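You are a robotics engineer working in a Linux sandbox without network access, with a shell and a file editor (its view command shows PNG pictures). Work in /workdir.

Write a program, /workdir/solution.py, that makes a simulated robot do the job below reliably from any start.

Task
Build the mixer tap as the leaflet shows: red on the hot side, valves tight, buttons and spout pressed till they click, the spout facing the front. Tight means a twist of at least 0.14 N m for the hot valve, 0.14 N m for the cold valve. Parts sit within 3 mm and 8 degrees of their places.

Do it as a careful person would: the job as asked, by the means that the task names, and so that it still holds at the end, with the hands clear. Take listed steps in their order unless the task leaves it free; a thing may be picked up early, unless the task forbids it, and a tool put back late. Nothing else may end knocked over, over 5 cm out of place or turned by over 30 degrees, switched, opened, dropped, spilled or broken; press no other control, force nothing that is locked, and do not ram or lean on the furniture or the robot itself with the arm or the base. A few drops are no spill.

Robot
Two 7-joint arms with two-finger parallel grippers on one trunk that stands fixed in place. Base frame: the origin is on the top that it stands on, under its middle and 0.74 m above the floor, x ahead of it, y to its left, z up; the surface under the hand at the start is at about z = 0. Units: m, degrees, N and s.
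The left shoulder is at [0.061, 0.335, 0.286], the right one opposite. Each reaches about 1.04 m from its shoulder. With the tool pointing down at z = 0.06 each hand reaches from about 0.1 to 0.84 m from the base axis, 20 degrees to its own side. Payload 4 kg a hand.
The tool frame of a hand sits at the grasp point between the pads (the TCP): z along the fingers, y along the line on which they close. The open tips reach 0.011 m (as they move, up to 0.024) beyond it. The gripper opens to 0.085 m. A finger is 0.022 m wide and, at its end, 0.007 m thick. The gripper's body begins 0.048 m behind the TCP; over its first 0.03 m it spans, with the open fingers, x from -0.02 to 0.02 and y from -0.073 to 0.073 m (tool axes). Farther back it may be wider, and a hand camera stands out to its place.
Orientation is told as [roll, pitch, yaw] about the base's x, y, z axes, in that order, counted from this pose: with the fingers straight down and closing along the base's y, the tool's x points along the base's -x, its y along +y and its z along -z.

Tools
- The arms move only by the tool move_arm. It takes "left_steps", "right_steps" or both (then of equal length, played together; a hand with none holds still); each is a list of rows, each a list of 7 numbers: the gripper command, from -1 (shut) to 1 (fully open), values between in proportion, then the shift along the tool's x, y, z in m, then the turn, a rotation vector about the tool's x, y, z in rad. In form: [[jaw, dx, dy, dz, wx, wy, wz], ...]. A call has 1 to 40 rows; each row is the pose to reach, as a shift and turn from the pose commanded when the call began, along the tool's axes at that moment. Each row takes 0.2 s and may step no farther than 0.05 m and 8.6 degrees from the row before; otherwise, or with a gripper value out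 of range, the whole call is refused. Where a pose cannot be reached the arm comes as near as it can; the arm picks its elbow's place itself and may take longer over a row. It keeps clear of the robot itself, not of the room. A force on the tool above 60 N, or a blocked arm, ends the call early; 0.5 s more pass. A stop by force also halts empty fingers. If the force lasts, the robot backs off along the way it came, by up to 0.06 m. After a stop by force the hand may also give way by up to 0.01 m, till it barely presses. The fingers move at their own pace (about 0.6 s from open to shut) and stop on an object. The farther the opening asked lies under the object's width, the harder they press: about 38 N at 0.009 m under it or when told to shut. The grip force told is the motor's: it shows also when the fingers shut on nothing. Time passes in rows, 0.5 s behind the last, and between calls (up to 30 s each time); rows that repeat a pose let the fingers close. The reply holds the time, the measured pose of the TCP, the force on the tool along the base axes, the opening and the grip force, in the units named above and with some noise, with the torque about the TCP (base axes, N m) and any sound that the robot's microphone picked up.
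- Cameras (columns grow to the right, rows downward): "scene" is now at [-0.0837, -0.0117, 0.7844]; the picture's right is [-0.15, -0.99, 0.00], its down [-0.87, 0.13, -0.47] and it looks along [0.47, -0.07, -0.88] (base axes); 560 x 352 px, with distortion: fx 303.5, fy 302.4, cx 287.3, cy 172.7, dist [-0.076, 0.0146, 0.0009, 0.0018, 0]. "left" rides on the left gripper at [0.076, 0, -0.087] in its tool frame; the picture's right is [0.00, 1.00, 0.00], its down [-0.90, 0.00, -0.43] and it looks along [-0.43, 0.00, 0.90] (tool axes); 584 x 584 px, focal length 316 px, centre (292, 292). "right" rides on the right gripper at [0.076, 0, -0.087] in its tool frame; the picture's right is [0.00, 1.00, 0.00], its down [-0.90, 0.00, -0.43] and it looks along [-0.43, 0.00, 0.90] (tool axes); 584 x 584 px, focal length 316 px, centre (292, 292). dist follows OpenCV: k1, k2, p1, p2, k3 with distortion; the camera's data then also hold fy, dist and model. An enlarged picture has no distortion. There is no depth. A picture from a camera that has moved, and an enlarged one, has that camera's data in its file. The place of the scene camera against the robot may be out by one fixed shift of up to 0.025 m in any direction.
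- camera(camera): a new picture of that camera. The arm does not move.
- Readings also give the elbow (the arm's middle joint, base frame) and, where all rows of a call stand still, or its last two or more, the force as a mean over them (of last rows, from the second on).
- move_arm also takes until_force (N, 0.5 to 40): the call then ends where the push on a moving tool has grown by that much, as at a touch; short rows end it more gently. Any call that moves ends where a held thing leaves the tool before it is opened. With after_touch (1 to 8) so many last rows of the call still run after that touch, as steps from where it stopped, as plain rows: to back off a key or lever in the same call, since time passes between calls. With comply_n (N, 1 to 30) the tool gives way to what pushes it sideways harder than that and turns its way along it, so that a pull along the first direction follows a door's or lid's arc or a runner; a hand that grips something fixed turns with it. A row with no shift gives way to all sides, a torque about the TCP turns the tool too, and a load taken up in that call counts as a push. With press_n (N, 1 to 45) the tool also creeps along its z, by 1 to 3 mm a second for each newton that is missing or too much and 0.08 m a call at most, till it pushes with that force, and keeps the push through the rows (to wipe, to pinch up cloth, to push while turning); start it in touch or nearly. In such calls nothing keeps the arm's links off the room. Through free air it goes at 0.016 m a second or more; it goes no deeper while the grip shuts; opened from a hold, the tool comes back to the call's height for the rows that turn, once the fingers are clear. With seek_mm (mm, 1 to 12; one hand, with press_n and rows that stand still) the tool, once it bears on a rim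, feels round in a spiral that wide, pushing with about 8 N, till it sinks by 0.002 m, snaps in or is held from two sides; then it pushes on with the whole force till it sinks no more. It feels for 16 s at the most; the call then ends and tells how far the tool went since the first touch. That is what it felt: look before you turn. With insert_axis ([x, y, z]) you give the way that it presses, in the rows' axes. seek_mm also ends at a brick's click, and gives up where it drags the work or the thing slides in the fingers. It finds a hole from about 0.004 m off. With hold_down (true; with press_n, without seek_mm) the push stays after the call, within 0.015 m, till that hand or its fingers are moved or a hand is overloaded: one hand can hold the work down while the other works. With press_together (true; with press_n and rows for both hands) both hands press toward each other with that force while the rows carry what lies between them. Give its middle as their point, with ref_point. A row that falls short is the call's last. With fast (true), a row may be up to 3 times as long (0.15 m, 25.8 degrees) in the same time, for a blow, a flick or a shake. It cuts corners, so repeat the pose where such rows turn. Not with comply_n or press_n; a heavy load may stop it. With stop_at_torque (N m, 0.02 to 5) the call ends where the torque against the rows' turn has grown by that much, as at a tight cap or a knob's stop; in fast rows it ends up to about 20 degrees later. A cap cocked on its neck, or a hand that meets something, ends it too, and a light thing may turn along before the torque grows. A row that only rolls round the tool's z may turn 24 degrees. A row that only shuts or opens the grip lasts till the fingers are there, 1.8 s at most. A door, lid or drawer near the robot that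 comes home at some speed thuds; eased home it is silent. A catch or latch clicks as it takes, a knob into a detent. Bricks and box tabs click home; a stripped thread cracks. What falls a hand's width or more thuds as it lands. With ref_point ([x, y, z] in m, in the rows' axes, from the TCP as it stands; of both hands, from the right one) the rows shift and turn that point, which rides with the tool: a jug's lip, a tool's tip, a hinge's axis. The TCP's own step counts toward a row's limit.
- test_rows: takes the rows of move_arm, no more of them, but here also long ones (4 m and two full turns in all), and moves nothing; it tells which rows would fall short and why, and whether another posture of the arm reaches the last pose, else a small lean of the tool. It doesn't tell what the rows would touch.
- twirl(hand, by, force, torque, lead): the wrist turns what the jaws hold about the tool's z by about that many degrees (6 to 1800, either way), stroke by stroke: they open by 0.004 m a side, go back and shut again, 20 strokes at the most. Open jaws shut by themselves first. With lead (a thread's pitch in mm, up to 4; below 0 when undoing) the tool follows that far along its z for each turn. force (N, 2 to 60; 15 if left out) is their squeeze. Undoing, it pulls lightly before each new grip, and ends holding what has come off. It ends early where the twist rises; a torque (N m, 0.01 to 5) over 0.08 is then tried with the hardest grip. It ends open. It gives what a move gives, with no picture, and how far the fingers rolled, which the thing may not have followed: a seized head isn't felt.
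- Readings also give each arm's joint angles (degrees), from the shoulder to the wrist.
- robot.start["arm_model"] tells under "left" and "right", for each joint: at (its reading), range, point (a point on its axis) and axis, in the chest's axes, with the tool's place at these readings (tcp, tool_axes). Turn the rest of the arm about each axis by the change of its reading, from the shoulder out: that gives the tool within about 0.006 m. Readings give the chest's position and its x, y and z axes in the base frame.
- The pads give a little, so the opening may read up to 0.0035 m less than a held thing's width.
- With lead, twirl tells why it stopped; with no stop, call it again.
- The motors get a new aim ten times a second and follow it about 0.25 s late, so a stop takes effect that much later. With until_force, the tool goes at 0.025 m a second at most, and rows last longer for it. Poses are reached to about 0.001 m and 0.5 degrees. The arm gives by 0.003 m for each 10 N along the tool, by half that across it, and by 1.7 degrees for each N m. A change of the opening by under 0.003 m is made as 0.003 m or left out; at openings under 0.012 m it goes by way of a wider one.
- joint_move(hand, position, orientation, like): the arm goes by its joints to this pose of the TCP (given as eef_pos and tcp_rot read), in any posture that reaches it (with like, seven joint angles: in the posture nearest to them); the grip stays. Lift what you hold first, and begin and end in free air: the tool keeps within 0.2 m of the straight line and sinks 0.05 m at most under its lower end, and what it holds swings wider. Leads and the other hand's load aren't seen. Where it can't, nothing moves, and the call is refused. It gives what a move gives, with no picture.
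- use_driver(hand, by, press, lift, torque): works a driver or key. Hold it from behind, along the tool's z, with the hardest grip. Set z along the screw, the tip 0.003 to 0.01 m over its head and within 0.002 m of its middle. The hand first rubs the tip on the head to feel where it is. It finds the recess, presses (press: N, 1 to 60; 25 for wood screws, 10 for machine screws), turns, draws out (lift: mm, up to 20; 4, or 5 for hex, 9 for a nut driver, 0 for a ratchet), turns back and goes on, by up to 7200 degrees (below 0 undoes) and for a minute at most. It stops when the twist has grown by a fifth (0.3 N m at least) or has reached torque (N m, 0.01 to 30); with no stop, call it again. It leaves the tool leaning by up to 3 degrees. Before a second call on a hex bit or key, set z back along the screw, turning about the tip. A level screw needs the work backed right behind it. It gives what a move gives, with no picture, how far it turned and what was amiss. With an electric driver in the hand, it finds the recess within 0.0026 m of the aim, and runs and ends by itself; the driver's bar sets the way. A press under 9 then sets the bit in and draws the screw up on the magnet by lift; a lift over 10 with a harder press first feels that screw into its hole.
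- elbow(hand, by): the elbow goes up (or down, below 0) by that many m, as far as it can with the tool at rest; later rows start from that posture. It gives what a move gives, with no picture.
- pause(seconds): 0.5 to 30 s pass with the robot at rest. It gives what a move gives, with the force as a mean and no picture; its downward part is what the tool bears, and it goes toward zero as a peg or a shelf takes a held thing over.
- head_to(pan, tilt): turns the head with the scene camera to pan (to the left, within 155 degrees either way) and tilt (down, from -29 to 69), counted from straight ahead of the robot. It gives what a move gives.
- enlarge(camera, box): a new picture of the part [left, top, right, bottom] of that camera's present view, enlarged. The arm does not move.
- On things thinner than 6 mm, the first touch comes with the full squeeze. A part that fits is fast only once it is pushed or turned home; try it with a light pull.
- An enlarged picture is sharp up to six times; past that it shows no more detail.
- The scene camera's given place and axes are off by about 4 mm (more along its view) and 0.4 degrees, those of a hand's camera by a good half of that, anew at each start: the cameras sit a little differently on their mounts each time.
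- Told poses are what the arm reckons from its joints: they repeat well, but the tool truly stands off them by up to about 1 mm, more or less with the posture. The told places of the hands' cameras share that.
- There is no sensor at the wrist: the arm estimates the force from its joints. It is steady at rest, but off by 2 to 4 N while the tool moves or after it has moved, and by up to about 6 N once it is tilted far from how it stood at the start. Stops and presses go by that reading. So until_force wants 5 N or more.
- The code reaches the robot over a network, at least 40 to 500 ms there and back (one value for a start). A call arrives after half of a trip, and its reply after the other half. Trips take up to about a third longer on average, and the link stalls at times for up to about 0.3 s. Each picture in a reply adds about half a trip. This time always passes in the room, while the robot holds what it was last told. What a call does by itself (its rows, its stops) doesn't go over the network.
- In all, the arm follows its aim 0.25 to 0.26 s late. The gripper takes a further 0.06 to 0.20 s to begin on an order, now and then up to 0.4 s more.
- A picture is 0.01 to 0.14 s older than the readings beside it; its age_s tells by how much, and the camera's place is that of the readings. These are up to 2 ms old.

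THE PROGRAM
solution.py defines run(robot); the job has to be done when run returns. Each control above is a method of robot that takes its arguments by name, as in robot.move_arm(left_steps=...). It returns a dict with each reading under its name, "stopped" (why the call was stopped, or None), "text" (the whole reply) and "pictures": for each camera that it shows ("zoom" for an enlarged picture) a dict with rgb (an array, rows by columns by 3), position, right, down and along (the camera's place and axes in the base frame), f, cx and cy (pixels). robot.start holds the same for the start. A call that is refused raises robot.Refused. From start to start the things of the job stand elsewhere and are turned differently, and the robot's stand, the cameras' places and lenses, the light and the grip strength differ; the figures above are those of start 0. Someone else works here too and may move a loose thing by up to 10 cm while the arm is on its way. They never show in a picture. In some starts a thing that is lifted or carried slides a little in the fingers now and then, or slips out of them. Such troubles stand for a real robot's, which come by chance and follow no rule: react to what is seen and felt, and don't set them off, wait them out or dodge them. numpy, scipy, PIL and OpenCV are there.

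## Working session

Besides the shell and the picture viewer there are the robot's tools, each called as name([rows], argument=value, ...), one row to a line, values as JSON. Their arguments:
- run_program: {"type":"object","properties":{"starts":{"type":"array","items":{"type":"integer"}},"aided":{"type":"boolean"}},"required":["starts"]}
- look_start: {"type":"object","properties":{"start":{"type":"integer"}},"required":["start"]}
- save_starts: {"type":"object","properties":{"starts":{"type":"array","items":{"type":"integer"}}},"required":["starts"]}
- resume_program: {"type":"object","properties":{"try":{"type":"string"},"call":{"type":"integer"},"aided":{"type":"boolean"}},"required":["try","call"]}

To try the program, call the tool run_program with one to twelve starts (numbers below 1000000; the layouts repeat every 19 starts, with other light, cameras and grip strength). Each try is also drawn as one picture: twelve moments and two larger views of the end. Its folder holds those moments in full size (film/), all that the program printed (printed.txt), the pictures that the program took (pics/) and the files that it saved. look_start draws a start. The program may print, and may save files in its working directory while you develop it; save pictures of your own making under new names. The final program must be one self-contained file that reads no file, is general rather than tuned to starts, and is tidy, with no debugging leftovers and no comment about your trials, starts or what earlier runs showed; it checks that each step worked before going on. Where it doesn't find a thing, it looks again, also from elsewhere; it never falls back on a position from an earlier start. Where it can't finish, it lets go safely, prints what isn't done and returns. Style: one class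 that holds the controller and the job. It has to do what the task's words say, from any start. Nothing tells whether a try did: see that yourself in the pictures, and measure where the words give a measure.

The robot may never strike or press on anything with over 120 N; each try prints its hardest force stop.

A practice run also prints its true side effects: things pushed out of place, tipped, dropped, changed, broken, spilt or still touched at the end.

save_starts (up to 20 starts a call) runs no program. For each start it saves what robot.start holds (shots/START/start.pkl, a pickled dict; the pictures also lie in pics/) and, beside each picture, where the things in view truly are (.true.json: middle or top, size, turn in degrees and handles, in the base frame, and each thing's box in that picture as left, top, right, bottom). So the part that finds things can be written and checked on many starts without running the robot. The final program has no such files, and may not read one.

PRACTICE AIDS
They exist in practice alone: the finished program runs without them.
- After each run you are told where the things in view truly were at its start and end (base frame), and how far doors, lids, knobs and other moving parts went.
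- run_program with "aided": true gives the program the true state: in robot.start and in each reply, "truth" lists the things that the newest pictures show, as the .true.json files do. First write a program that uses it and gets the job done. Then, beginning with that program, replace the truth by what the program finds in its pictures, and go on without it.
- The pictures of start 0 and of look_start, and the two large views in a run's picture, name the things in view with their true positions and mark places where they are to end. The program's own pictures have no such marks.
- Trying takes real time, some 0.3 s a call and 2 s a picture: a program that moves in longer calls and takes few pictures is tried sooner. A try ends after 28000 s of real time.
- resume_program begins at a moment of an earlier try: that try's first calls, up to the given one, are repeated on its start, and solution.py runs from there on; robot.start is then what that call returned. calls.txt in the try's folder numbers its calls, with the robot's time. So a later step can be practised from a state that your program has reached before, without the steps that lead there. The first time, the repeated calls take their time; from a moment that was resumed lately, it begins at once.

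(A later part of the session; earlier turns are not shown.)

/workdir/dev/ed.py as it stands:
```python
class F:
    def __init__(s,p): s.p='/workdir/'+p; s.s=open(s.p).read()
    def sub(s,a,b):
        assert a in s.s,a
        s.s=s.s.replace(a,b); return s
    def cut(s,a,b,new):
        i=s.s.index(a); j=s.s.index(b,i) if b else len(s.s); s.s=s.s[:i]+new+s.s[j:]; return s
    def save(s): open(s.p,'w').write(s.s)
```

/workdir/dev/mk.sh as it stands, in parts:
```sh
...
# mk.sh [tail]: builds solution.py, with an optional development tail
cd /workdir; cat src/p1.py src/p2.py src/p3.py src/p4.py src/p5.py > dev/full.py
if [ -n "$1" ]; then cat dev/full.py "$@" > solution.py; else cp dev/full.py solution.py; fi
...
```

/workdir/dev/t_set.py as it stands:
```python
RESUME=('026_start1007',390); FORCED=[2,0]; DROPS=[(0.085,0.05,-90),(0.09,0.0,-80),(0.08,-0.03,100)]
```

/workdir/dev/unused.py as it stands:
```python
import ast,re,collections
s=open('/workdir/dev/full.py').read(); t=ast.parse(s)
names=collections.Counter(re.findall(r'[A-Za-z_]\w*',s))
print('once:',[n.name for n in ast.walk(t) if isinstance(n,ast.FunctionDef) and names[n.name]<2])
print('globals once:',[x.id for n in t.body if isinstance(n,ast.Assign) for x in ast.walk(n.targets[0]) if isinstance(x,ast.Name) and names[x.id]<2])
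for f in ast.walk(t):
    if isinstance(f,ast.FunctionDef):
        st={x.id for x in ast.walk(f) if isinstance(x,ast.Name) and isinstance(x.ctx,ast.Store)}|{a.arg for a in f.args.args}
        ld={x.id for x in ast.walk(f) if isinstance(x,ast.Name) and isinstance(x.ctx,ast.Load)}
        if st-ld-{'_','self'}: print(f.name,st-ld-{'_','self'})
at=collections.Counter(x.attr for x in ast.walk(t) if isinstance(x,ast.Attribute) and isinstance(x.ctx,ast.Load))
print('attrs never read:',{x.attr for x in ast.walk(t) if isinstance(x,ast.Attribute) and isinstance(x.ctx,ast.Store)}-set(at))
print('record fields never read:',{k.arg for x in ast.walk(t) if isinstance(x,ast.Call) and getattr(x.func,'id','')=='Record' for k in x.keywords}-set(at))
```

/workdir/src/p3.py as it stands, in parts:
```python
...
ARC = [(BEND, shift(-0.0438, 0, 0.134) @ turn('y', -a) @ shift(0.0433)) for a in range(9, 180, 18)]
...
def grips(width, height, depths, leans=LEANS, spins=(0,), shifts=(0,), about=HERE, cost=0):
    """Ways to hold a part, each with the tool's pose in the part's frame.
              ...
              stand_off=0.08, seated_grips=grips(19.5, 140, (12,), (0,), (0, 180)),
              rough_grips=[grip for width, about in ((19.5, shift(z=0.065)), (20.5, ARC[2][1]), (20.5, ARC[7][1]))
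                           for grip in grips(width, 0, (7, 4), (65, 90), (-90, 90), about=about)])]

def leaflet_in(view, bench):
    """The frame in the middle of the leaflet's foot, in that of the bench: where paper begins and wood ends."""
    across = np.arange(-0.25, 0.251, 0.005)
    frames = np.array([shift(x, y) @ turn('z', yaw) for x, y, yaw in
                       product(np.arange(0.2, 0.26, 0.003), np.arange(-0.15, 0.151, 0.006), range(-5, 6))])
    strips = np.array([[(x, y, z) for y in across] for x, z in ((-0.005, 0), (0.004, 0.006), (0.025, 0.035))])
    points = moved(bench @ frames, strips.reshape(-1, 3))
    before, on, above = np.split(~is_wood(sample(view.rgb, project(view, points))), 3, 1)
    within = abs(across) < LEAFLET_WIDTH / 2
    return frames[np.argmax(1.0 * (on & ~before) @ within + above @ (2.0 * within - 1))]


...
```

```bash
cd /workdir && grep -v "^        feel  \|REFUSED\|search$" runs/030_start1007/log.txt | cut -c1-200 | sed 's/seen \[\[.*\]\] d/d/' | head -120
```

```text
[ 834.9 c390 cpu1] == spout
      look#0x1 spout seen 0.65 [355.3 131.8  28.7] t88.0 h174 | err [-0.6  1.7 -2.9] true tilt 90 yaw 19.0
      look#1x1 spout seen 0.76 [354.9 132.4  24.4] t89.0 h-180 | err [-1.6  2.  -3.7] true tilt 90 yaw 19.0
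      look#2x1 spout seen 0.59 [352.7 131.   26.3] t89.8 h-179 | err [-3.8  0.6 -3.1] true tilt 90 yaw 19.0
      look#2x2 spout seen 0.56 [354.6 132.4  27.7] t89.6 h-179 | err [-2.   2.  -1.3] true tilt 90 yaw 19.0
[ 899.4 c406 cpu32] grasped spout right lean 107 cost 97.5 opening 0.0216 tool [434.5 -26.7  44.7] t24.8 h-135
      hold#5 moved 3.5 d [ 0.1  1.6 -1.6] tilt 0.5 spin -1.0 | err [-1.3  2.3  0.6] true tilt 90 yaw 16.0
[ 902.7 c411 cpu34] set_down 10 tilt 90
      hold#8 moved 0.0 d [0. 0. 0.] tilt 0.0 spin -0.0 | err [-1.4 -0.4  5.3] true tilt 86 yaw -102.0
      gap 139.8 [21.4 22.9] [-0.4, -0.8, -0.5]
        feel TOUCH [ 0.3 -0.4  5.9] 0.4
FORCED 2 done
      look#9x1 spout seen 0.72 [ 558.9 -520.9   17. ] t91.3 h-2 | err [-1.5 -0.   1. ] true tilt 92 yaw 81.0
      look#10x1 spout seen 0.68 [ 558.5 -522.1   14. ] t90.5 h1 | err [-2.3 -1.3  0.8] true tilt 92 yaw 81.0
      look#10x2 spout seen 0.66 [ 558.9 -521.5   18.8] t90.7 h-2 | err [-1.9 -0.8  3. ] true tilt 92 yaw 81.0
      look#11x1 spout seen 0.69 [ 558.7 -521.9   13.5] t90.7 h1 | err [-1.9 -1.1  0. ] true tilt 92 yaw 81.0
      look#11x3 spout seen 0.68 [ 559.  -521.6   18.4] t90.8 h-2 | err [-1.8 -0.9  3. ] true tilt 92 yaw 81.0
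[ 982.7 c436 cpu63] grasped spout right lean 65 cost 97.5 opening 0.0196 tool [ 557.2 -449.    32.7] t25.9 h91
      hold#14 moved 0.0 d [0. 0. 0.] tilt 0.0 spin 0.0 | err [-2.3  2.3 16.4] true tilt 111 yaw 100.0
[ 986.0 c441 cpu64] set_down 17 tilt 90
      hold#17 moved 54.1 d [-3.2 -0.1 15.7] tilt 23.4 spin -4.8 | err [-2.2  0.9  3.8] true tilt 115 yaw 52.0
      hold#20 moved 0.0 d [0. 0. 0.] tilt 0.0 spin 0.0 | err [-0.4 41.  43.4] true tilt 161 yaw 108.0
      gap 139.8 [-0.2 35.2] [0.2, -0.5, -0.6]
        feel TOUCH [  0.5  -0.7 102.2] 0.3
[1001.6 c452 cpu66]     heard: thud
FORCED 0 done
      look#21x1 spout seen 0.20 [ 291.2 -383.4  139.5] t107.5 h-158 | err [-36.2  61.6 122.8] true tilt 92 yaw 136.0
      look#22x1 spout seen 0.17 [ 312.1 -360.1  151.8] t93.9 h-22 | err [-76.3  95.7 146.6] true tilt 92 yaw 136.0
      look#23x1 spout seen 0.20 [ 193.1 -525.8  116.3] t91.3 h-61 | err [-53.8  59.  122.9] true tilt 92 yaw 136.0
spout: it is not where it was expected
[1017.9 c462 cpu71] dump 7 locate < locate < take < fetch < install < install < attempt
[1017.9 c462 cpu71] == spout
      look#37x1 spout seen 0.77 [ 442.  -561.7   13.7] t91.8 h58 | err [-0.8  1.2 -0.4] true tilt 92 yaw 136.0
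      look#38x1 spout seen 0.73 [ 443.7 -562.7   12.8] t90.6 h56 | err [ 0.9 -0.  -0.4] true tilt 92 yaw 136.0
      look#38x2 spout seen 0.65 [ 442.2 -563.9   11.5] t91.1 h57 | err [-0.4 -0.2 -1.9] true tilt 92 yaw 136.0
      look#39x1 spout seen 0.73 [ 443.5 -563.1   13.3] t90.7 h56 | err [ 0.7 -0.4 -0.2] true tilt 92 yaw 136.0
      look#39x3 spout seen 0.71 [ 442.4 -563.7   11.4] t91.1 h57 | err [-0.3 -0.3 -2.1] true tilt 92 yaw 136.0
[1057.0 c487 cpu79] grasped spout right lean 90 cost 185.0 opening 0.0192 tool [ 358.7 -507.5   26.8] t0.7 h146
      hold#42 moved 5.7 d [ 0.7  0.8 -2.8] tilt 1.6 spin -0.8 | err [-0.2 -0.6 -0.8] true tilt 92 yaw 140.0
DROP [ 42.2 144.1 154.9] t90.0 h180
[1066.8 c494 cpu79]     heard: thud
spout: it was dropped on purpose
[1066.8 c494 cpu79] dump 4 insert < install < install < attempt
[1069.9 c496 cpu79] == spout
      look#56x1 spout seen 0.58 [305.3 132.9  61. ] t96.8 h169 | err [-0.8  1.3  4.8] true tilt 91 yaw -3.0
      look#57x1 spout seen 0.66 [307.6 137.5  56.9] t91.7 h160 | err [-0.5  4.6  2.5] true tilt 91 yaw -3.0
      look#57x2 spout seen 0.61 [305.7 135.5  51.1] t91.0 h163 | err [-1.8  2.4 -0.5] true tilt 91 yaw -3.0
      look#58x1 spout seen 0.73 [304.4 135.1  54.5] t92.1 h163 | err [-2.9  2.4  1.1] true tilt 91 yaw -3.0
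      look#59x1 spout seen 0.64 [305.4 135.4  54.9] t91.7 h162 | err [-2.2  2.5  1.4] true tilt 91 yaw -3.0
      look#59x2 spout seen 0.62 [304.6 135.3  52.2] t91.4 h163 | err [-2.7  2.3 -0.1] true tilt 91 yaw -3.0
[1118.1 c527 cpu90] grasped spout right lean 90 cost 185.0 opening 0.0196 tool [309.3  35.3  68.6] t17.9 h-89
      hold#62 moved 2.2 d [ 0.2 -1.1 -1.2] tilt 0.7 spin -0.1 | err [-1.1  1.2  0.7] true tilt 91 yaw -2.0
DROP [ 32.   84.7 155.2] t90.0 h-170
spout: it was dropped on purpose
[1127.1 c534 cpu90] dump 4 insert < install < install < attempt
[1130.2 c536 cpu90] == spout
      look#76x1 spout seen 0.71 [337.9  87.   28. ] t92.8 h180 | err [-1.3  1.6  1.1] true tilt 92 yaw -103.0
      look#77x1 spout seen 0.76 [336.8  87.3  28.8] t92.0 h177 | err [-2.1  2.1  0.9] true tilt 92 yaw -103.0
      look#78x1 spout seen 0.70 [338.1  87.2  27.6] t91.8 h177 | err [-1.1  1.9  0.3] true tilt 92 yaw -103.0
      look#78x2 spout seen 0.59 [337.3  87.5  27.7] t91.7 h178 | err [-1.8  2.2  0.9] true tilt 92 yaw -103.0
[1182.7 c564 cpu110] grasped spout right lean 80 cost 170.0 opening 0.0196 tool [331.9 -15.2  41. ] t11.7 h-92
      hold#81 moved 1.8 d [-0.3 -0.5 -0. ] tilt 0.8 spin -0.4 | err [-1.   1.8  0.3] true tilt 91 yaw -109.0
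DROP [ 138.4 -114.9  154.7] t89.9 h10
[1203.8 c575 cpu111]     heard: thud
spout: it was dropped on purpose
[1203.8 c575 cpu111] dump 4 insert < install < install < attempt
[1207.0 c577 cpu112] == spout
      look#96x1 spout seen 0.33 [ 294.  -118.2   86.8] t107.1 h-171 | err [-6.9  3.1 12. ] true tilt 92 yaw 8.0
      look#97x1 spout seen 0.51 [ 392.8 -136.6   29.9] t90.5 h26 | err [ 1.9 -6.   8.8] true tilt 92 yaw 8.0
      look#98x1 spout seen 0.46 [ 417.2 -113.9   32.4] t91.5 h39 | err [ 6.7  5.3 10. ] true tilt 92 yaw 8.0
      look#98x2 spout seen 0.31 [ 392.9 -136.6   31. ] t90.3 h24 | err [ 1.7 -6.1  8.9] true tilt 92 yaw 8.0
      look#99x1 spout seen 0.28 [ 418.2 -118.9   36.2] t94.2 h33 | err [7.7 1.4 5.6] true tilt 92 yaw 8.0
      look#100x1 spout seen 0.36 [ 299.7 -120.2  122.8] t109.7 h-161 | err [-7.2  0.2 39.5] true tilt 92 yaw 8.0
      look#101x1 spout seen 0.66 [ 391.2 -129.9   25.4] t91.4 h24 | err [-1.2  0.5  1. ] true tilt 92 yaw 8.0
      look#101x2 spout seen 0.66 [ 391.6 -129.5   26.5] t92.0 h24 | err [-1.7  0.7  0.6] true tilt 92 yaw 8.0
      look#102x1 spout seen 0.64 [ 392.  -130.9   26. ] t91.8 h29 | err [ 0.1 -0.6  4.1] true tilt 92 yaw 8.0
      look#102x3 spout seen 0.56 [ 391.9 -129.8   27.3] t92.3 h24 | err [-1.5  0.4  0.9] true tilt 92 yaw 8.0
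[1336.0 c623 cpu174] grasped spout right lean 107 cost 97.5 opening 0.0211 tool [316.8  27.6  64. ] t15.4 h-135
      hold#105 moved 2.1 d [ 0.8 -0.2  0.5] tilt 0.7 spin -1.0 | err [-0.9 -1.4  0.2] true tilt 92 yaw 8.0
[1340.2 c628 cpu175] set_down 9 tilt 90
      hold#108 moved 4.5 d [ 1.3 -0.2 -2.3] tilt 1.1 spin 0.5 | err [-1.7 -1.2  2.7] true tilt 89 yaw -136.0
      hold#111 moved 0.9 d [-0.2  0.1  0.6] tilt 0.1 spin 0.2 | err [-2.  -0.9  2.9] true tilt 90 yaw 132.0
      gap 139.1 [-31.5   0.2] [0.6, -0.7, -0.1]
        feel TOUCH [-0.6 -1.1  6. ] 0.6
spout: it does not come to lie so that it can be fitted
[1364.8 c641 cpu177] dump 4 fetch < install < install < attempt
[1364.8 c641 cpu177] == spout
      look#112x1 spout seen 0.64 [ 478.3 -524.1   13. ] t90.7 h-45 | err [-2.2  0.2 -0.2] true tilt 91 yaw 34.0
      look#113x1 spout seen 0.60 [ 478.7 -524.1   15.6] t92.4 h-43 | err [-1.5  0.1  1.4] true tilt 91 yaw 34.0
      look#113x2 spout seen 0.60 [ 478.9 -524.    15.7] t92.5 h-43 | err [-1.6  0.2  1.3] true tilt 91 yaw 34.0
[1388.6 c651 cpu181] grasped spout right lean 80 cost 170.0 opening 0.0196 tool [ 553.2 -451.1   28. ] t13.1 h-135
      hold#116 moved 3.4 d [-0.6  0.6 -0.2] tilt 0.9 spin -2.4 | err [-1.3 -0.1  1.6] true tilt 92 yaw 35.0
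      hold#119 moved 4.3 d [ 0.8 -0.1  1.1] tilt 1.2 spin -2.2 | err [ 0.9 -0.4  0. ] true tilt 1 yaw -47.0
      hold#122 moved 1.6 d [-0.2 -0.9  0.7] tilt 0.3 spin 0.1 | err [ 0.1 -0.5  0. ] true tilt 1 yaw -45.0
      place#123 [0.0] [0. 0.]
      gap 81.6 [ 5.7 -5. ] [-0.3, 0.7, -0.6]
      hold#126 moved 1.4 d [ 0.3  0.3 -0.2] tilt 0.5 spin 0.2 | err [ 0.2 -0.3  0.5] true tilt 1 yaw -45.0
        feel TOUCH [ 0.1  0.1 20.2] 0.8
      gap 21.4 [-1.1  0.9] [-0.3, -0.7, -0.6]
      gap 1.0 [ 0.5 -0.2] [0.0, 0.7, 0.8]
      look#127c spout seen 0.74 [263.8  -8.8  58. ] t2.6 h42 | err [-0.7  0.5 -1.2] true tilt 3 yaw -47.0
      look#128c spout seen 0.38 [263.5  -9.4  57.9] t0.6 h43 | err [0.5 2.7 0.1] true tilt 3 yaw -47.0
      look#129c spout seen 0.42 [263.2  -9.1  57.9] t0.3 h44 | err [0.8 2.9 0.3] true tilt 3 yaw -47.0
[1443.0 c691 cpu186] grasped spout right lean 0 cost 0.0 opening 0.0196 tool [263.2  -9.5 210.2] t0.1 h44
[1445.8 c692 cpu186]      {'stop_at_torque': 1} went [-0.2  0.1  0. ] 43.5 [0.04, 0.21, 0.03]
      look#130c spout seen 0.47 [263.5  -9.7  58. ] t1.1 h1 | err [ 0.7  0.1 -0.2] true tilt 3 yaw -90.0
      look#131c spout seen 0.56 [263.6  -9.7  58. ] t2.4 h0 | err [-1.2 -0.1 -1.2] true tilt 3 yaw -90.0
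      look#132c spout seen 0.54 [263.6  -9.7  58. ] t1.9 h0 | err [-0.5 -0.1 -0.8] true tilt 3 yaw -90.0
[1464.0 c704 cpu186] grasped spout right lean 0 cost 0.0 opening 0.0196 tool [258.2  -9.6 209.8] t2.0 h1
[1466.6 c705 cpu186]     heard: snap
[1466.6 c705 cpu186]      {'press_n': 20} went [ 2.9 -0.8 -9. ] 0.5 [0.07, 0.13, 0.06]
      look#133c spout seen 0.51 [263.3  -9.4  56.5] t0.6 h2 | err [-0.7  0.2 -0.5] true tilt 0 yaw -88.0
[1470.9 c708 cpu186]    done spout [-0.1 -0.   0. ] t0.6 h2
[1470.9 c708 cpu186] == cold handle
      look#134c handle seen 0.74 [262.7 -85.2  94.8] t1.0 h-0 | err [-2.2 -0.3 -0.2] true tilt 0 yaw 0.0
      look#135c handle seen 0.75 [262.7 -85.1  94.8] t1.1 h-0 | err [-2.3 -0.3 -0.2] true tilt 0 yaw 0.0
[1475.9 c713 cpu187]    done cold handle [-0.9  0.3 -0.1] t1.1 h-0
[1475.9 c713 cpu187] == hot handle
      look#136c handle seen 0.77 [264.5  66.2  95. ] t0.4 h-180 | err [-0.6  0.2 -0. ] true tilt 0 yaw 180.0
      look#137c handle seen 0.77 [264.5  66.2  95. ] t0.4 h-180 | err [-0.6  0.2 -0. ] true tilt 0 yaw 180.0
```

```bash
cd /workdir/dev; cat > e1.py <<'EOF'
from ed import F
f=F('src/p3.py')
f.cut('''              rough_grips=[grip for width, about in''','''

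def leaflet_in''','''              rough_grips=[grip for _, bend in (ARC[2], ARC[4], ARC[7])
                           for grip in grips(21, 0, (7, 4), (50, 65, 90), (-90, 90), about=bend)])]
''')
f.save()
EOF
python3 e1.py; cd ..; grep -n -A8 "make_kind('spout'" src/p3.py; export OPENBLAS_NUM_THREADS=1; (timeout 400 python3 dev/cov2.py 25 1 > /tmp/c1.txt 2>&1 &  timeout 400 python3 dev/cov2.py 25 2 > /tmp/c2.txt 2>&1; wait); cat /tmp/c1.txt /tmp/c2.txt
echo "RESUME=('026_start1007',390); FORCED=[1,0]; DROPS=[]" > dev/t_set.py; dev/mk.sh dev/log.py dev/t_set.py dev/t_rough.py
```

```text
150:    make_kind('spout', SPOUT,
151-              upright(0, 0, (8, 0, 22), (13.5, 22, 30), (10, 30, 134)) + upright(-88, 0, (11.5, 110, 134))
152-              + [(*1000 * moved(pose, np.array([[0, 0, -0.008], [0, 0, 0.008]])).ravel(), 10) for _, pose in ARC],
153-              grips(19.5, 100, (13, 10, 7, 4), (40, 50, 65, 80, 90), (-90, 90)), [(SOCKET, 0), (RING, 48)], 58, 78,
154-              (70, 90, 110), (90,), (-90, 90, -62, 62, -118, 118), discount=0.5, period=360, aligned=True,
155-              headings=range(-75, 76, 15), fastening='snap', travel=0.0015, overshoot=-0.001, slack=0.004,
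156-              stand_off=0.08, seated_grips=grips(19.5, 140, (12,), (0,), (0, 180)),
157-              rough_grips=[grip for _, bend in (ARC[2], ARC[4], ARC[7])
158-                           for grip in grips(21, 0, (7, 4), (50, 65, 90), (-90, 90), about=bend)])]
    none slope 22 [-107.   24.   40.] 1.1s None
    via slope 14 [101. -30.  29.] 14.4s ('right', 13, array([-79.,  15., 160.]))
    via slope 8 [135. -88.  29.] 18.3s ('left', 9, array([-79.,  15., 160.]))
    via slope 20 [ 83. -34.  38.] 18.7s ('left', 13, array([-37.,  17., 177.]))
[('direct', 21), ('none', 1), ('via', 3)] time mean 2.5 max 18.7
    via slope 18 [-100.   95.   36.] 16.8s ('right', 13, array([-79., -15., 160.]))
    via slope 42 [-80. -38.  67.] 16.4s ('left', 9, array([-19.,  18., 171.]))
    via slope 7 [ -78. -185.   18.] 17.7s ('left', 30, array([-13., -17., 165.]))
    via slope 36 [-118. -119.   37.] 13.8s ('right', 15, array([-21.,  13., 172.]))
    via slope 7 [-96. 290.  20.] 21.1s ('right', 23, array([-13.,  17., 165.]))
    none slope 26 [ -92. -133.   33.] 2.1s None
    via slope 67 [ 91. -75.  76.] 11.1s ('right', 12, array([-48.,  13., 178.]))
    via slope 29 [-51.   5.  43.] 14.9s ('left', 22, array([ -0., -14., 102.]))
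[('direct', 17), ('none', 1), ('via', 7)] time mean 4.8 max 21.1
```

resume_program(try="026_start1007", call=390, aided=true)

```text
start 1007: the program ran to its end; ended at 1264 s after 164 calls; force stops 0; side effects: none; picture: runs/031_start1007/film.png
truly, at the start (base frame, m): fibre washer middle [0.24, 0.175, 0.023], turned -90.0 degrees; valve cover middle [0.336, 0.346, 0.031], turned -148.0 degrees; cross handle middle [0.454, 0.337, 0.016], turned -164.0 degrees; fibre washer middle [0.24, -0.195, 0.023], turned -90.0 degrees; valve cover middle [0.222, -0.347, 0.036], turned 136.0 degrees; cross handle middle [0.309, -0.346, 0.021], turned -36.0 degrees; spout ring middle [0.434, -0.128, 0.019], turned -75.0 degrees; hot valve middle [0.315, 0.175, 0.046], turned -90.0 degrees; hot button middle [0.405, 0.219, 0.018], turned 5.0 degrees; cold valve middle [0.315, -0.195, 0.046], turned -90.0 degrees; cold button middle [0.405, -0.27, 0.018], turned -90.0 degrees; spout middle [0.4, 0.037, 0.03], turned 20.0 degrees; tap leaflet middle [0.6, -0.028, 0.133], turned -90.0 degrees; tap parts board middle [0.325, -0.01, 0.014], turned -90.0 degrees; tap body middle [0.265, -0.01, 0.045], turned -90.0 degrees
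truly, at the end (base frame, m): valve cover middle [0.266, 0.066, 0.072], turned 59.0 degrees; cross handle middle [0.266, 0.066, 0.104], turned 180.0 degrees; valve cover middle [0.265, -0.085, 0.072], turned -164.0 degrees; cross handle middle [0.265, -0.086, 0.104], turned 0.0 degrees; spout ring middle [0.264, -0.01, 0.055], turned -60.0 degrees; hot button middle [0.265, 0.066, 0.12], turned -40.0 degrees; cold button middle [0.265, -0.086, 0.12], turned -15.0 degrees; spout middle [0.222, -0.011, 0.151], turned -89.0 degrees
FORCED 1 done
FORCED 0 done
spout: the fingers met something
The tap is built.
[1264.4 c554 cpu162] end
```

```bash
cd /workdir && ls && wc -l src/*.py && grep -n -i "met something\|rough\|spout" runs/031_start1007/log.txt | head -60
```

```text
__pycache__
dev
mont.py
pics
runs
shots
solution.py
src
src_bak13
src_bak18
src_bak20
src_bak21
src_bak22
src_bak23
src_bak24
start0
v
   206 src/p1.py
   327 src/p2.py
   297 src/p3.py
   405 src/p4.py
   654 src/p5.py
  1889 total
1:[ 834.9 c390 cpu1] == spout
2:      look#0x1 spout seen 0.65 [355.3 131.5  28.8] t88.0 h174 | err [-0.6  1.4 -2.8] true tilt 90 yaw 19.0
3:      look#1x1 spout seen 0.73 [355.1 132.3  25.3] t89.7 h-180 | err [-1.4  1.9 -4.2] true tilt 90 yaw 19.0
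4:      look#2x1 spout seen 0.56 [353.4 131.7  32.5] t91.1 h-179 | err [-2.1  1.8  0.7] true tilt 90 yaw 19.0
5:      look#2x2 spout seen 0.54 [353.8 132.1  31.2] t89.8 h180 | err [-2.5  1.9  1. ] true tilt 90 yaw 19.0
6:      look#3x1 spout seen 0.64 [353.8 133.1  30.6] t89.4 h179 | err [-2.5  2.8  0.2] true tilt 90 yaw 19.0
7:      look#3x3 spout seen 0.63 [353.7 132.1  32.5] t90.2 h180 | err [-2.6  1.8  1.8] true tilt 90 yaw 19.0
11:[ 931.2 c408 cpu63] grasped spout right lean 86 cost 97.5 opening 0.022 tool [399.7 -45.5  47.4] t25.7 h-9
20:      look#10x1 spout seen 0.68 [ 559.7 -518.6   14.7] t90.4 h-1 | err [0.5 1.4 0.5] true tilt 91 yaw 80.0
21:      look#11x1 spout seen 0.71 [ 559.2 -519.    13.7] t91.3 h2 | err [-1.2  0.4  0.1] true tilt 91 yaw 80.0
22:      look#11x2 spout seen 0.47 [ 559.5 -519.1   13.9] t92.7 h4 | err [0.6 1.  0.1] true tilt 91 yaw 80.0
23:      look#12x1 spout seen 0.73 [ 558.5 -519.8   13.7] t91.5 h2 | err [-1.3 -0.1  0. ] true tilt 91 yaw 80.0
24:      look#12x2 spout seen 0.73 [ 558.5 -519.9   13.8] t91.5 h2 | err [-1.3 -0.1  0. ] true tilt 91 yaw 80.0
28:[1028.7 c439 cpu97] grasped spout right lean 73 cost 122.5 opening 0.0216 tool [ 536.6 -349.4   27.9] t25.8 h-43
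37:      look#19x1 spout seen 0.53 [ 242.  -567.6    1.2] t88.1 h-43 | err [-0.1 -3.2 -5.9] true tilt 91 yaw 37.0
38:      look#20x1 spout seen 0.51 [ 245.1 -569.4    9.9] t93.9 h-36 | err [-0.3 -3.7 -3.5] true tilt 91 yaw 37.0
39:      look#20x2 spout seen 0.48 [ 242.5 -568.     2.1] t88.5 h-43 | err [-0.  -3.4 -5.9] true tilt 91 yaw 37.0
42:spout: the fingers met something
44:[1096.7 c463 cpu124] == spout
46:      look#34x1 spout seen 0.54 [ 242.7 -567.7    5.5] t91.9 h-28 | err [ 1.3 -3.8  2.4] true tilt 91 yaw 37.0
47:      look#35x1 spout seen 0.63 [ 246.6 -566.4   15.7] t92.7 h-40 | err [-1.4  0.1  0.5] true tilt 91 yaw 37.0
48:      look#35x2 spout seen 0.62 [ 245.7 -566.1   14.6] t92.3 h-40 | err [-1.7  0.3 -0. ] true tilt 91 yaw 37.0
49:      look#36x1 spout seen 0.55 [ 243.7 -567.1    5.3] t90.1 h-36 | err [-2.2 -1.3 -1.9] true tilt 91 yaw 37.0
50:      look#36x3 spout seen 0.55 [ 245.4 -566.    14. ] t92.1 h-40 | err [-1.9  0.3 -0.1] true tilt 91 yaw 37.0
54:[1166.5 c492 cpu156] grasped spout right lean 80 cost 170.0 opening 0.0192 tool [ 314.9 -488.9   27. ] t11.8 h48
67:      look#49c spout seen 0.61 [263.6  -8.9  57.6] t2.4 h31 | err [-0.  -0.6 -1.4] true tilt 3 yaw -59.0
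68:      look#50c spout seen 0.47 [263.3  -9.3  57.9] t0.7 h30 | err [1.3 2.1 0.3] true tilt 3 yaw -59.0
69:      look#51c spout seen 0.50 [263.3  -9.3  57.9] t0.6 h30 | err [1.3 2.1 0.4] true tilt 3 yaw -59.0
73:[1218.7 c527 cpu161] grasped spout right lean 0 cost 0.0 opening 0.0196 tool [263.8 -11.3 209.5] t0.9 h-149
75:      look#52c spout seen 0.44 [263.4  -9.7  58. ] t1.0 h1 | err [ 1.2 -0.7  1. ] true tilt 3 yaw -89.0
76:      look#53c spout seen 0.44 [263.4  -9.6  58. ] t1.0 h1 | err [ 1.2 -0.6  1.1] true tilt 3 yaw -89.0
80:[1237.0 c538 cpu161] grasped spout right lean 0 cost 0.0 opening 0.0196 tool [261.3 -10.8 210. ] t1.0 h-179
83:      look#54c spout seen 0.46 [263.3  -9.6  56.6] t0.2 h2 | err [-1.5 -0.3 -0.8] true tilt 0 yaw -89.0
84:[1243.3 c542 cpu161]    done spout [-0.1 -0.2  0.1] t0.2 h2
```

```bash
cd /workdir && cat dev/mk.sh && diff -r src_bak24 src
```

```text
#!/bin/bash
# mk.sh [tail]: builds solution.py, with an optional development tail
cd /workdir; cat src/p1.py src/p2.py src/p3.py src/p4.py src/p5.py > dev/full.py
if [ -n "$1" ]; then cat dev/full.py "$@" > solution.py; else cp dev/full.py solution.py; fi
python3 -m py_compile solution.py
diff -r src_bak24/p3.py src/p3.py
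15c15
<                    (90.5, 94, 17, 4, 20), (90.5, 23, 17, 4, 20), (135, -34, 4, 17, 20),
---
>                    (93.5, 99.5, 15, 5.5, 20), (93.5, 24.5, 15, 5.5, 20), (137, -25.5, 5.5, 15, 20),
153,156c153,158
<               grips(19.5, 102, (13, 10, 7, 4), (40, 50, 65, 80, 90), (-90, 90)), [(SOCKET, 0), (RING, 48)], 58, 78,
<               (90,), (90,), (-90, 90), discount=0.5, period=360, aligned=True, headings=range(-75, 76, 15),
<               fastening='snap', travel=0.0015, overshoot=-0.001, slack=0.004, stand_off=0.08,
<               seated_grips=grips(19.5, 140, (12,), (0,), (0, 180)))]
---
>               grips(19.5, 100, (13, 10, 7, 4), (40, 50, 65, 80, 90), (-90, 90)), [(SOCKET, 0), (RING, 48)], 58, 78,
>               (70, 90, 110), (90,), (-90, 90, -62, 62, -118, 118), discount=0.5, period=360, aligned=True,
>               headings=range(-75, 76, 15), fastening='snap', travel=0.0015, overshoot=-0.001, slack=0.004,
>               stand_off=0.08, seated_grips=grips(19.5, 140, (12,), (0,), (0, 180)),
>               rough_grips=[grip for _, bend in (ARC[2], ARC[4], ARC[7])
>                            for grip in grips(21, 0, (7, 4), (50, 65, 90), (-90, 90), about=bend)])]
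diff -r src_bak24/p5.py src/p5.py
17a18,19
>         if kind.name == 'spout' and view.opening is None:
>             rests = rests[abs(rests[:, 2, 1]) > 0.99]  # the head is too far away to tell whether it lies propped up
404c406
<         """Goals for laying a part down at this tilt, on a new and free spot in each quarter of the table."""
---
>         """Goals for laying a part down at this tilt, on a new and free spot in each quarter that has one."""
412,415c414,417
<         usable = level & fresh & self.on_table(spots + [kind.size + 0.03, 0, 0])
<         merit = usable * np.minimum(room, kind.size + 0.08) - 0.05 * abs(grid[:, 1])
<         spots = [grid[np.argmax(merit + (side * grid[:, 1] > 0.1) + (end * (grid[:, 0] - 0.2) > 0))]
<                  for side, end in product((1, -1), repeat=2)]
---
>         usable = level & fresh & (room > kind.size) & self.on_table(spots + [kind.size + 0.03, 0, 0])
>         merit = 3 * usable + np.minimum(room, kind.size + 0.08) - 0.05 * abs(grid[:, 1])
>         spots = grid[np.unique([np.argmax(merit + (side * grid[:, 1] > 0.1) + (end * (grid[:, 0] - 0.2) > 0))
>                                 for side, end in product((1, -1), repeat=2)])]
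```

```bash
cd /workdir && sed -n 8,66p runs/031_start1007/log.txt | cut -c1-220
```

```text
        feel  [ 0.  -0.8 -0.5] 0.4
        feel  [-0.3  0.9  0.3] 0.4
        feel  [-0.1 -0.   0. ] 0.3
[ 931.2 c408 cpu63] grasped spout right lean 86 cost 97.5 opening 0.022 tool [399.7 -45.5  47.4] t25.7 h-9
        feel  [ 0.3 -0.6 -0.8] 0.2
      hold#6 moved 3.1 seen [[0.4, 0.54], [0.39, 0.36], [0.39, 0.37], [0.28, 0.36], [0.39, 0.34]] d [ 0.  -0.6 -1.4] tilt 0.8 spin 1.7 | err [-2.3  2.4  3.4] true tilt 90 yaw -93.0
[ 934.5 c413 cpu64] set_down 8 tilt 90
      hold#9 moved 1.9 seen [[0.39, 0.41], [0.43, 0.37], [0.42, 0.37], [0.43, 0.37], [0.15, 0.4]] d [-0.4  0.5  0.4] tilt 0.7 spin 0.7 | err [-0.7 -1.6  1.7] true tilt 89 yaw -142.0
      gap 139.6 [-32.4   4.4] [-0.6, -0.6, -0.8]
        feel  [ 0.6 -0.2  0.1] 0.3
        feel  [0.1 0.1 3. ] 0.3
FORCED 1 done
      look#10x1 spout seen 0.68 [ 559.7 -518.6   14.7] t90.4 h-1 | err [0.5 1.4 0.5] true tilt 91 yaw 80.0
      look#11x1 spout seen 0.71 [ 559.2 -519.    13.7] t91.3 h2 | err [-1.2  0.4  0.1] true tilt 91 yaw 80.0
      look#11x2 spout seen 0.47 [ 559.5 -519.1   13.9] t92.7 h4 | err [0.6 1.  0.1] true tilt 91 yaw 80.0
      look#12x1 spout seen 0.73 [ 558.5 -519.8   13.7] t91.5 h2 | err [-1.3 -0.1  0. ] true tilt 91 yaw 80.0
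      look#12x2 spout seen 0.73 [ 558.5 -519.9   13.8] t91.5 h2 | err [-1.3 -0.1  0. ] true tilt 91 yaw 80.0
        feel  [-0.6 -0.1  0. ] 0.2
        feel  [ 0.1 -0.5  1.1] 0.1
        feel  [ 0.3  0.3 -0.2] 0.3
[1028.7 c439 cpu97] grasped spout right lean 73 cost 122.5 opening 0.0216 tool [ 536.6 -349.4   27.9] t25.8 h-43
        feel  [-0.4  1.  -0.9] 0.3
      hold#15 moved 4.6 seen [[0.37, 0.51], [0.2, 0.3], [0.29, 0.51], [0.1, 0.29], [0.1, 0.28]] d [-0.2  1.6 -0.4] tilt 2.0 spin -0.5 | err [ 0.5 -1.3 -0.2] true tilt 92 yaw 65.0
[1031.9 c444 cpu98] set_down 6 tilt 90
      hold#18 moved 0.0 seen [[0.11, -0.0], [0.05, 0.24], [0.05, 0.21], [0.19, 0.23], [0.2, 0.23]] d [0. 0. 0.] tilt 0.0 spin -0.0 | err [ -9.6 -18.2  50.2] true tilt 55 yaw -145.0
      gap 139.9 [  1.1 -31.9] [0.4, 0.2, -0.3]
        feel  [0.1 0.3 0.1] 0.3
        feel TOUCH [-0.9 -0.   7.3] 0.1
FORCED 0 done
      look#19x1 spout seen 0.53 [ 242.  -567.6    1.2] t88.1 h-43 | err [-0.1 -3.2 -5.9] true tilt 91 yaw 37.0
      look#20x1 spout seen 0.51 [ 245.1 -569.4    9.9] t93.9 h-36 | err [-0.3 -3.7 -3.5] true tilt 91 yaw 37.0
      look#20x2 spout seen 0.48 [ 242.5 -568.     2.1] t88.5 h-43 | err [-0.  -3.4 -5.9] true tilt 91 yaw 37.0
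        feel  [-0.3 -0.1  0.5] 0.2
        feel TOUCH [-0.7 -1.2  4.5] 0.3
spout: the fingers met something
[1093.2 c461 cpu124] dump 7 grasp < grasp < take < fetch < install < install < attempt
[1096.7 c463 cpu124] == spout
[1104.1 c478 cpu127] search
      look#34x1 spout seen 0.54 [ 242.7 -567.7    5.5] t91.9 h-28 | err [ 1.3 -3.8  2.4] true tilt 91 yaw 37.0
      look#35x1 spout seen 0.63 [ 246.6 -566.4   15.7] t92.7 h-40 | err [-1.4  0.1  0.5] true tilt 91 yaw 37.0
      look#35x2 spout seen 0.62 [ 245.7 -566.1   14.6] t92.3 h-40 | err [-1.7  0.3 -0. ] true tilt 91 yaw 37.0
      look#36x1 spout seen 0.55 [ 243.7 -567.1    5.3] t90.1 h-36 | err [-2.2 -1.3 -1.9] true tilt 91 yaw 37.0
      look#36x3 spout seen 0.55 [ 245.4 -566.    14. ] t92.1 h-40 | err [-1.9  0.3 -0.1] true tilt 91 yaw 37.0
        feel  [ 0.6 -1.  -0.1] 0.4
        feel  [0.2 0.  0.4] 0.5
        feel  [ 0.   0.1 -0.5] 0.4
[1166.5 c492 cpu156] grasped spout right lean 80 cost 170.0 opening 0.0192 tool [ 314.9 -488.9   27. ] t11.8 h48
        feel  [-0.2 -0.5 -0.4] 0.1
      hold#39 moved 8.1 seen [[0.58, 0.41], [0.2, 0.23], [0.25, 0.24], [0.29, 0.25], [0.27, 0.26]] d [ 0.4  1.4 -2.4] tilt 1.8 spin -4.2 | err [-2.3  0.2  1.9] true tilt 91 yaw 35.0
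      hold#42 moved 3.8 seen [[0.55, 0.49], [0.55, 0.51], [0.33, 0.47], [0.13, 0.52], [0.55, 0.51]] d [-0.1 -0.1  2.8] tilt 0.6 spin 0.1 | err [-0.2 -0.8 -0.3] true tilt 1 yaw -60.0
      hold#45 moved 1.2 seen [[0.54, 0.45], [0.52, 0.48], [0.31, 0.45], [0.51, 0.49], [0.33, 0.45]] d [ 0.9 -0.2  0.2] tilt 0.2 spin -0.2 | err [-0.9 -0.5 -1.2] true tilt 1 yaw -60.0
      place#45 [] [0. 0.]
      gap 81.1 [-3.4  5.6] [-0.5, 2.2, -2.8]
        feel  [-0.2 -0.2  0.3] 0.3
      hold#48 moved 0.9 seen [[0.52, 0.43], [0.18, 0.24], [0.19, 0.23], [0.18, 0.22], [0.2, 0.22]] d [-0.6  0.   0.3] tilt 0.2 spin -0.2 | err [-0.2 -0.5 -1.5] true tilt 0 yaw -60.0
        feel  [-0.1 -0.1  0.5] 0.1
        feel  [-0.   0.1 -0.1] 0.1
        feel  [ 0.9 -0.2 -0.5] 0.1
      gap 0.5 [ 1.  -0.1] [-0.1, 0.1, -1.7]
```

```bash
cd /workdir && cp -r src src_bak25 && dev/mk.sh && awk 'length>120' solution.py | wc -l && python3 dev/unused.py; grep -n "^class \|^def run\|open(\|print(" solution.py; md5sum solution.py; wc -l solution.py
```

```text
0
once: ['__init__']
globals once: []
attrs never read: set()
record fields never read: {None}
845:class TapBuilder:
1851:            print(f'{title}: {setback}')
1876:            print('Not done: nothing is fitted, as the bench was not found.')
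1885:        print(f'Not done: {", ".join(undone)}.' if undone else 'The tap is built.')
1888:def run(robot):
867d5a63119cb1a12d383405fc6ec727  solution.py
1889 solution.py
```

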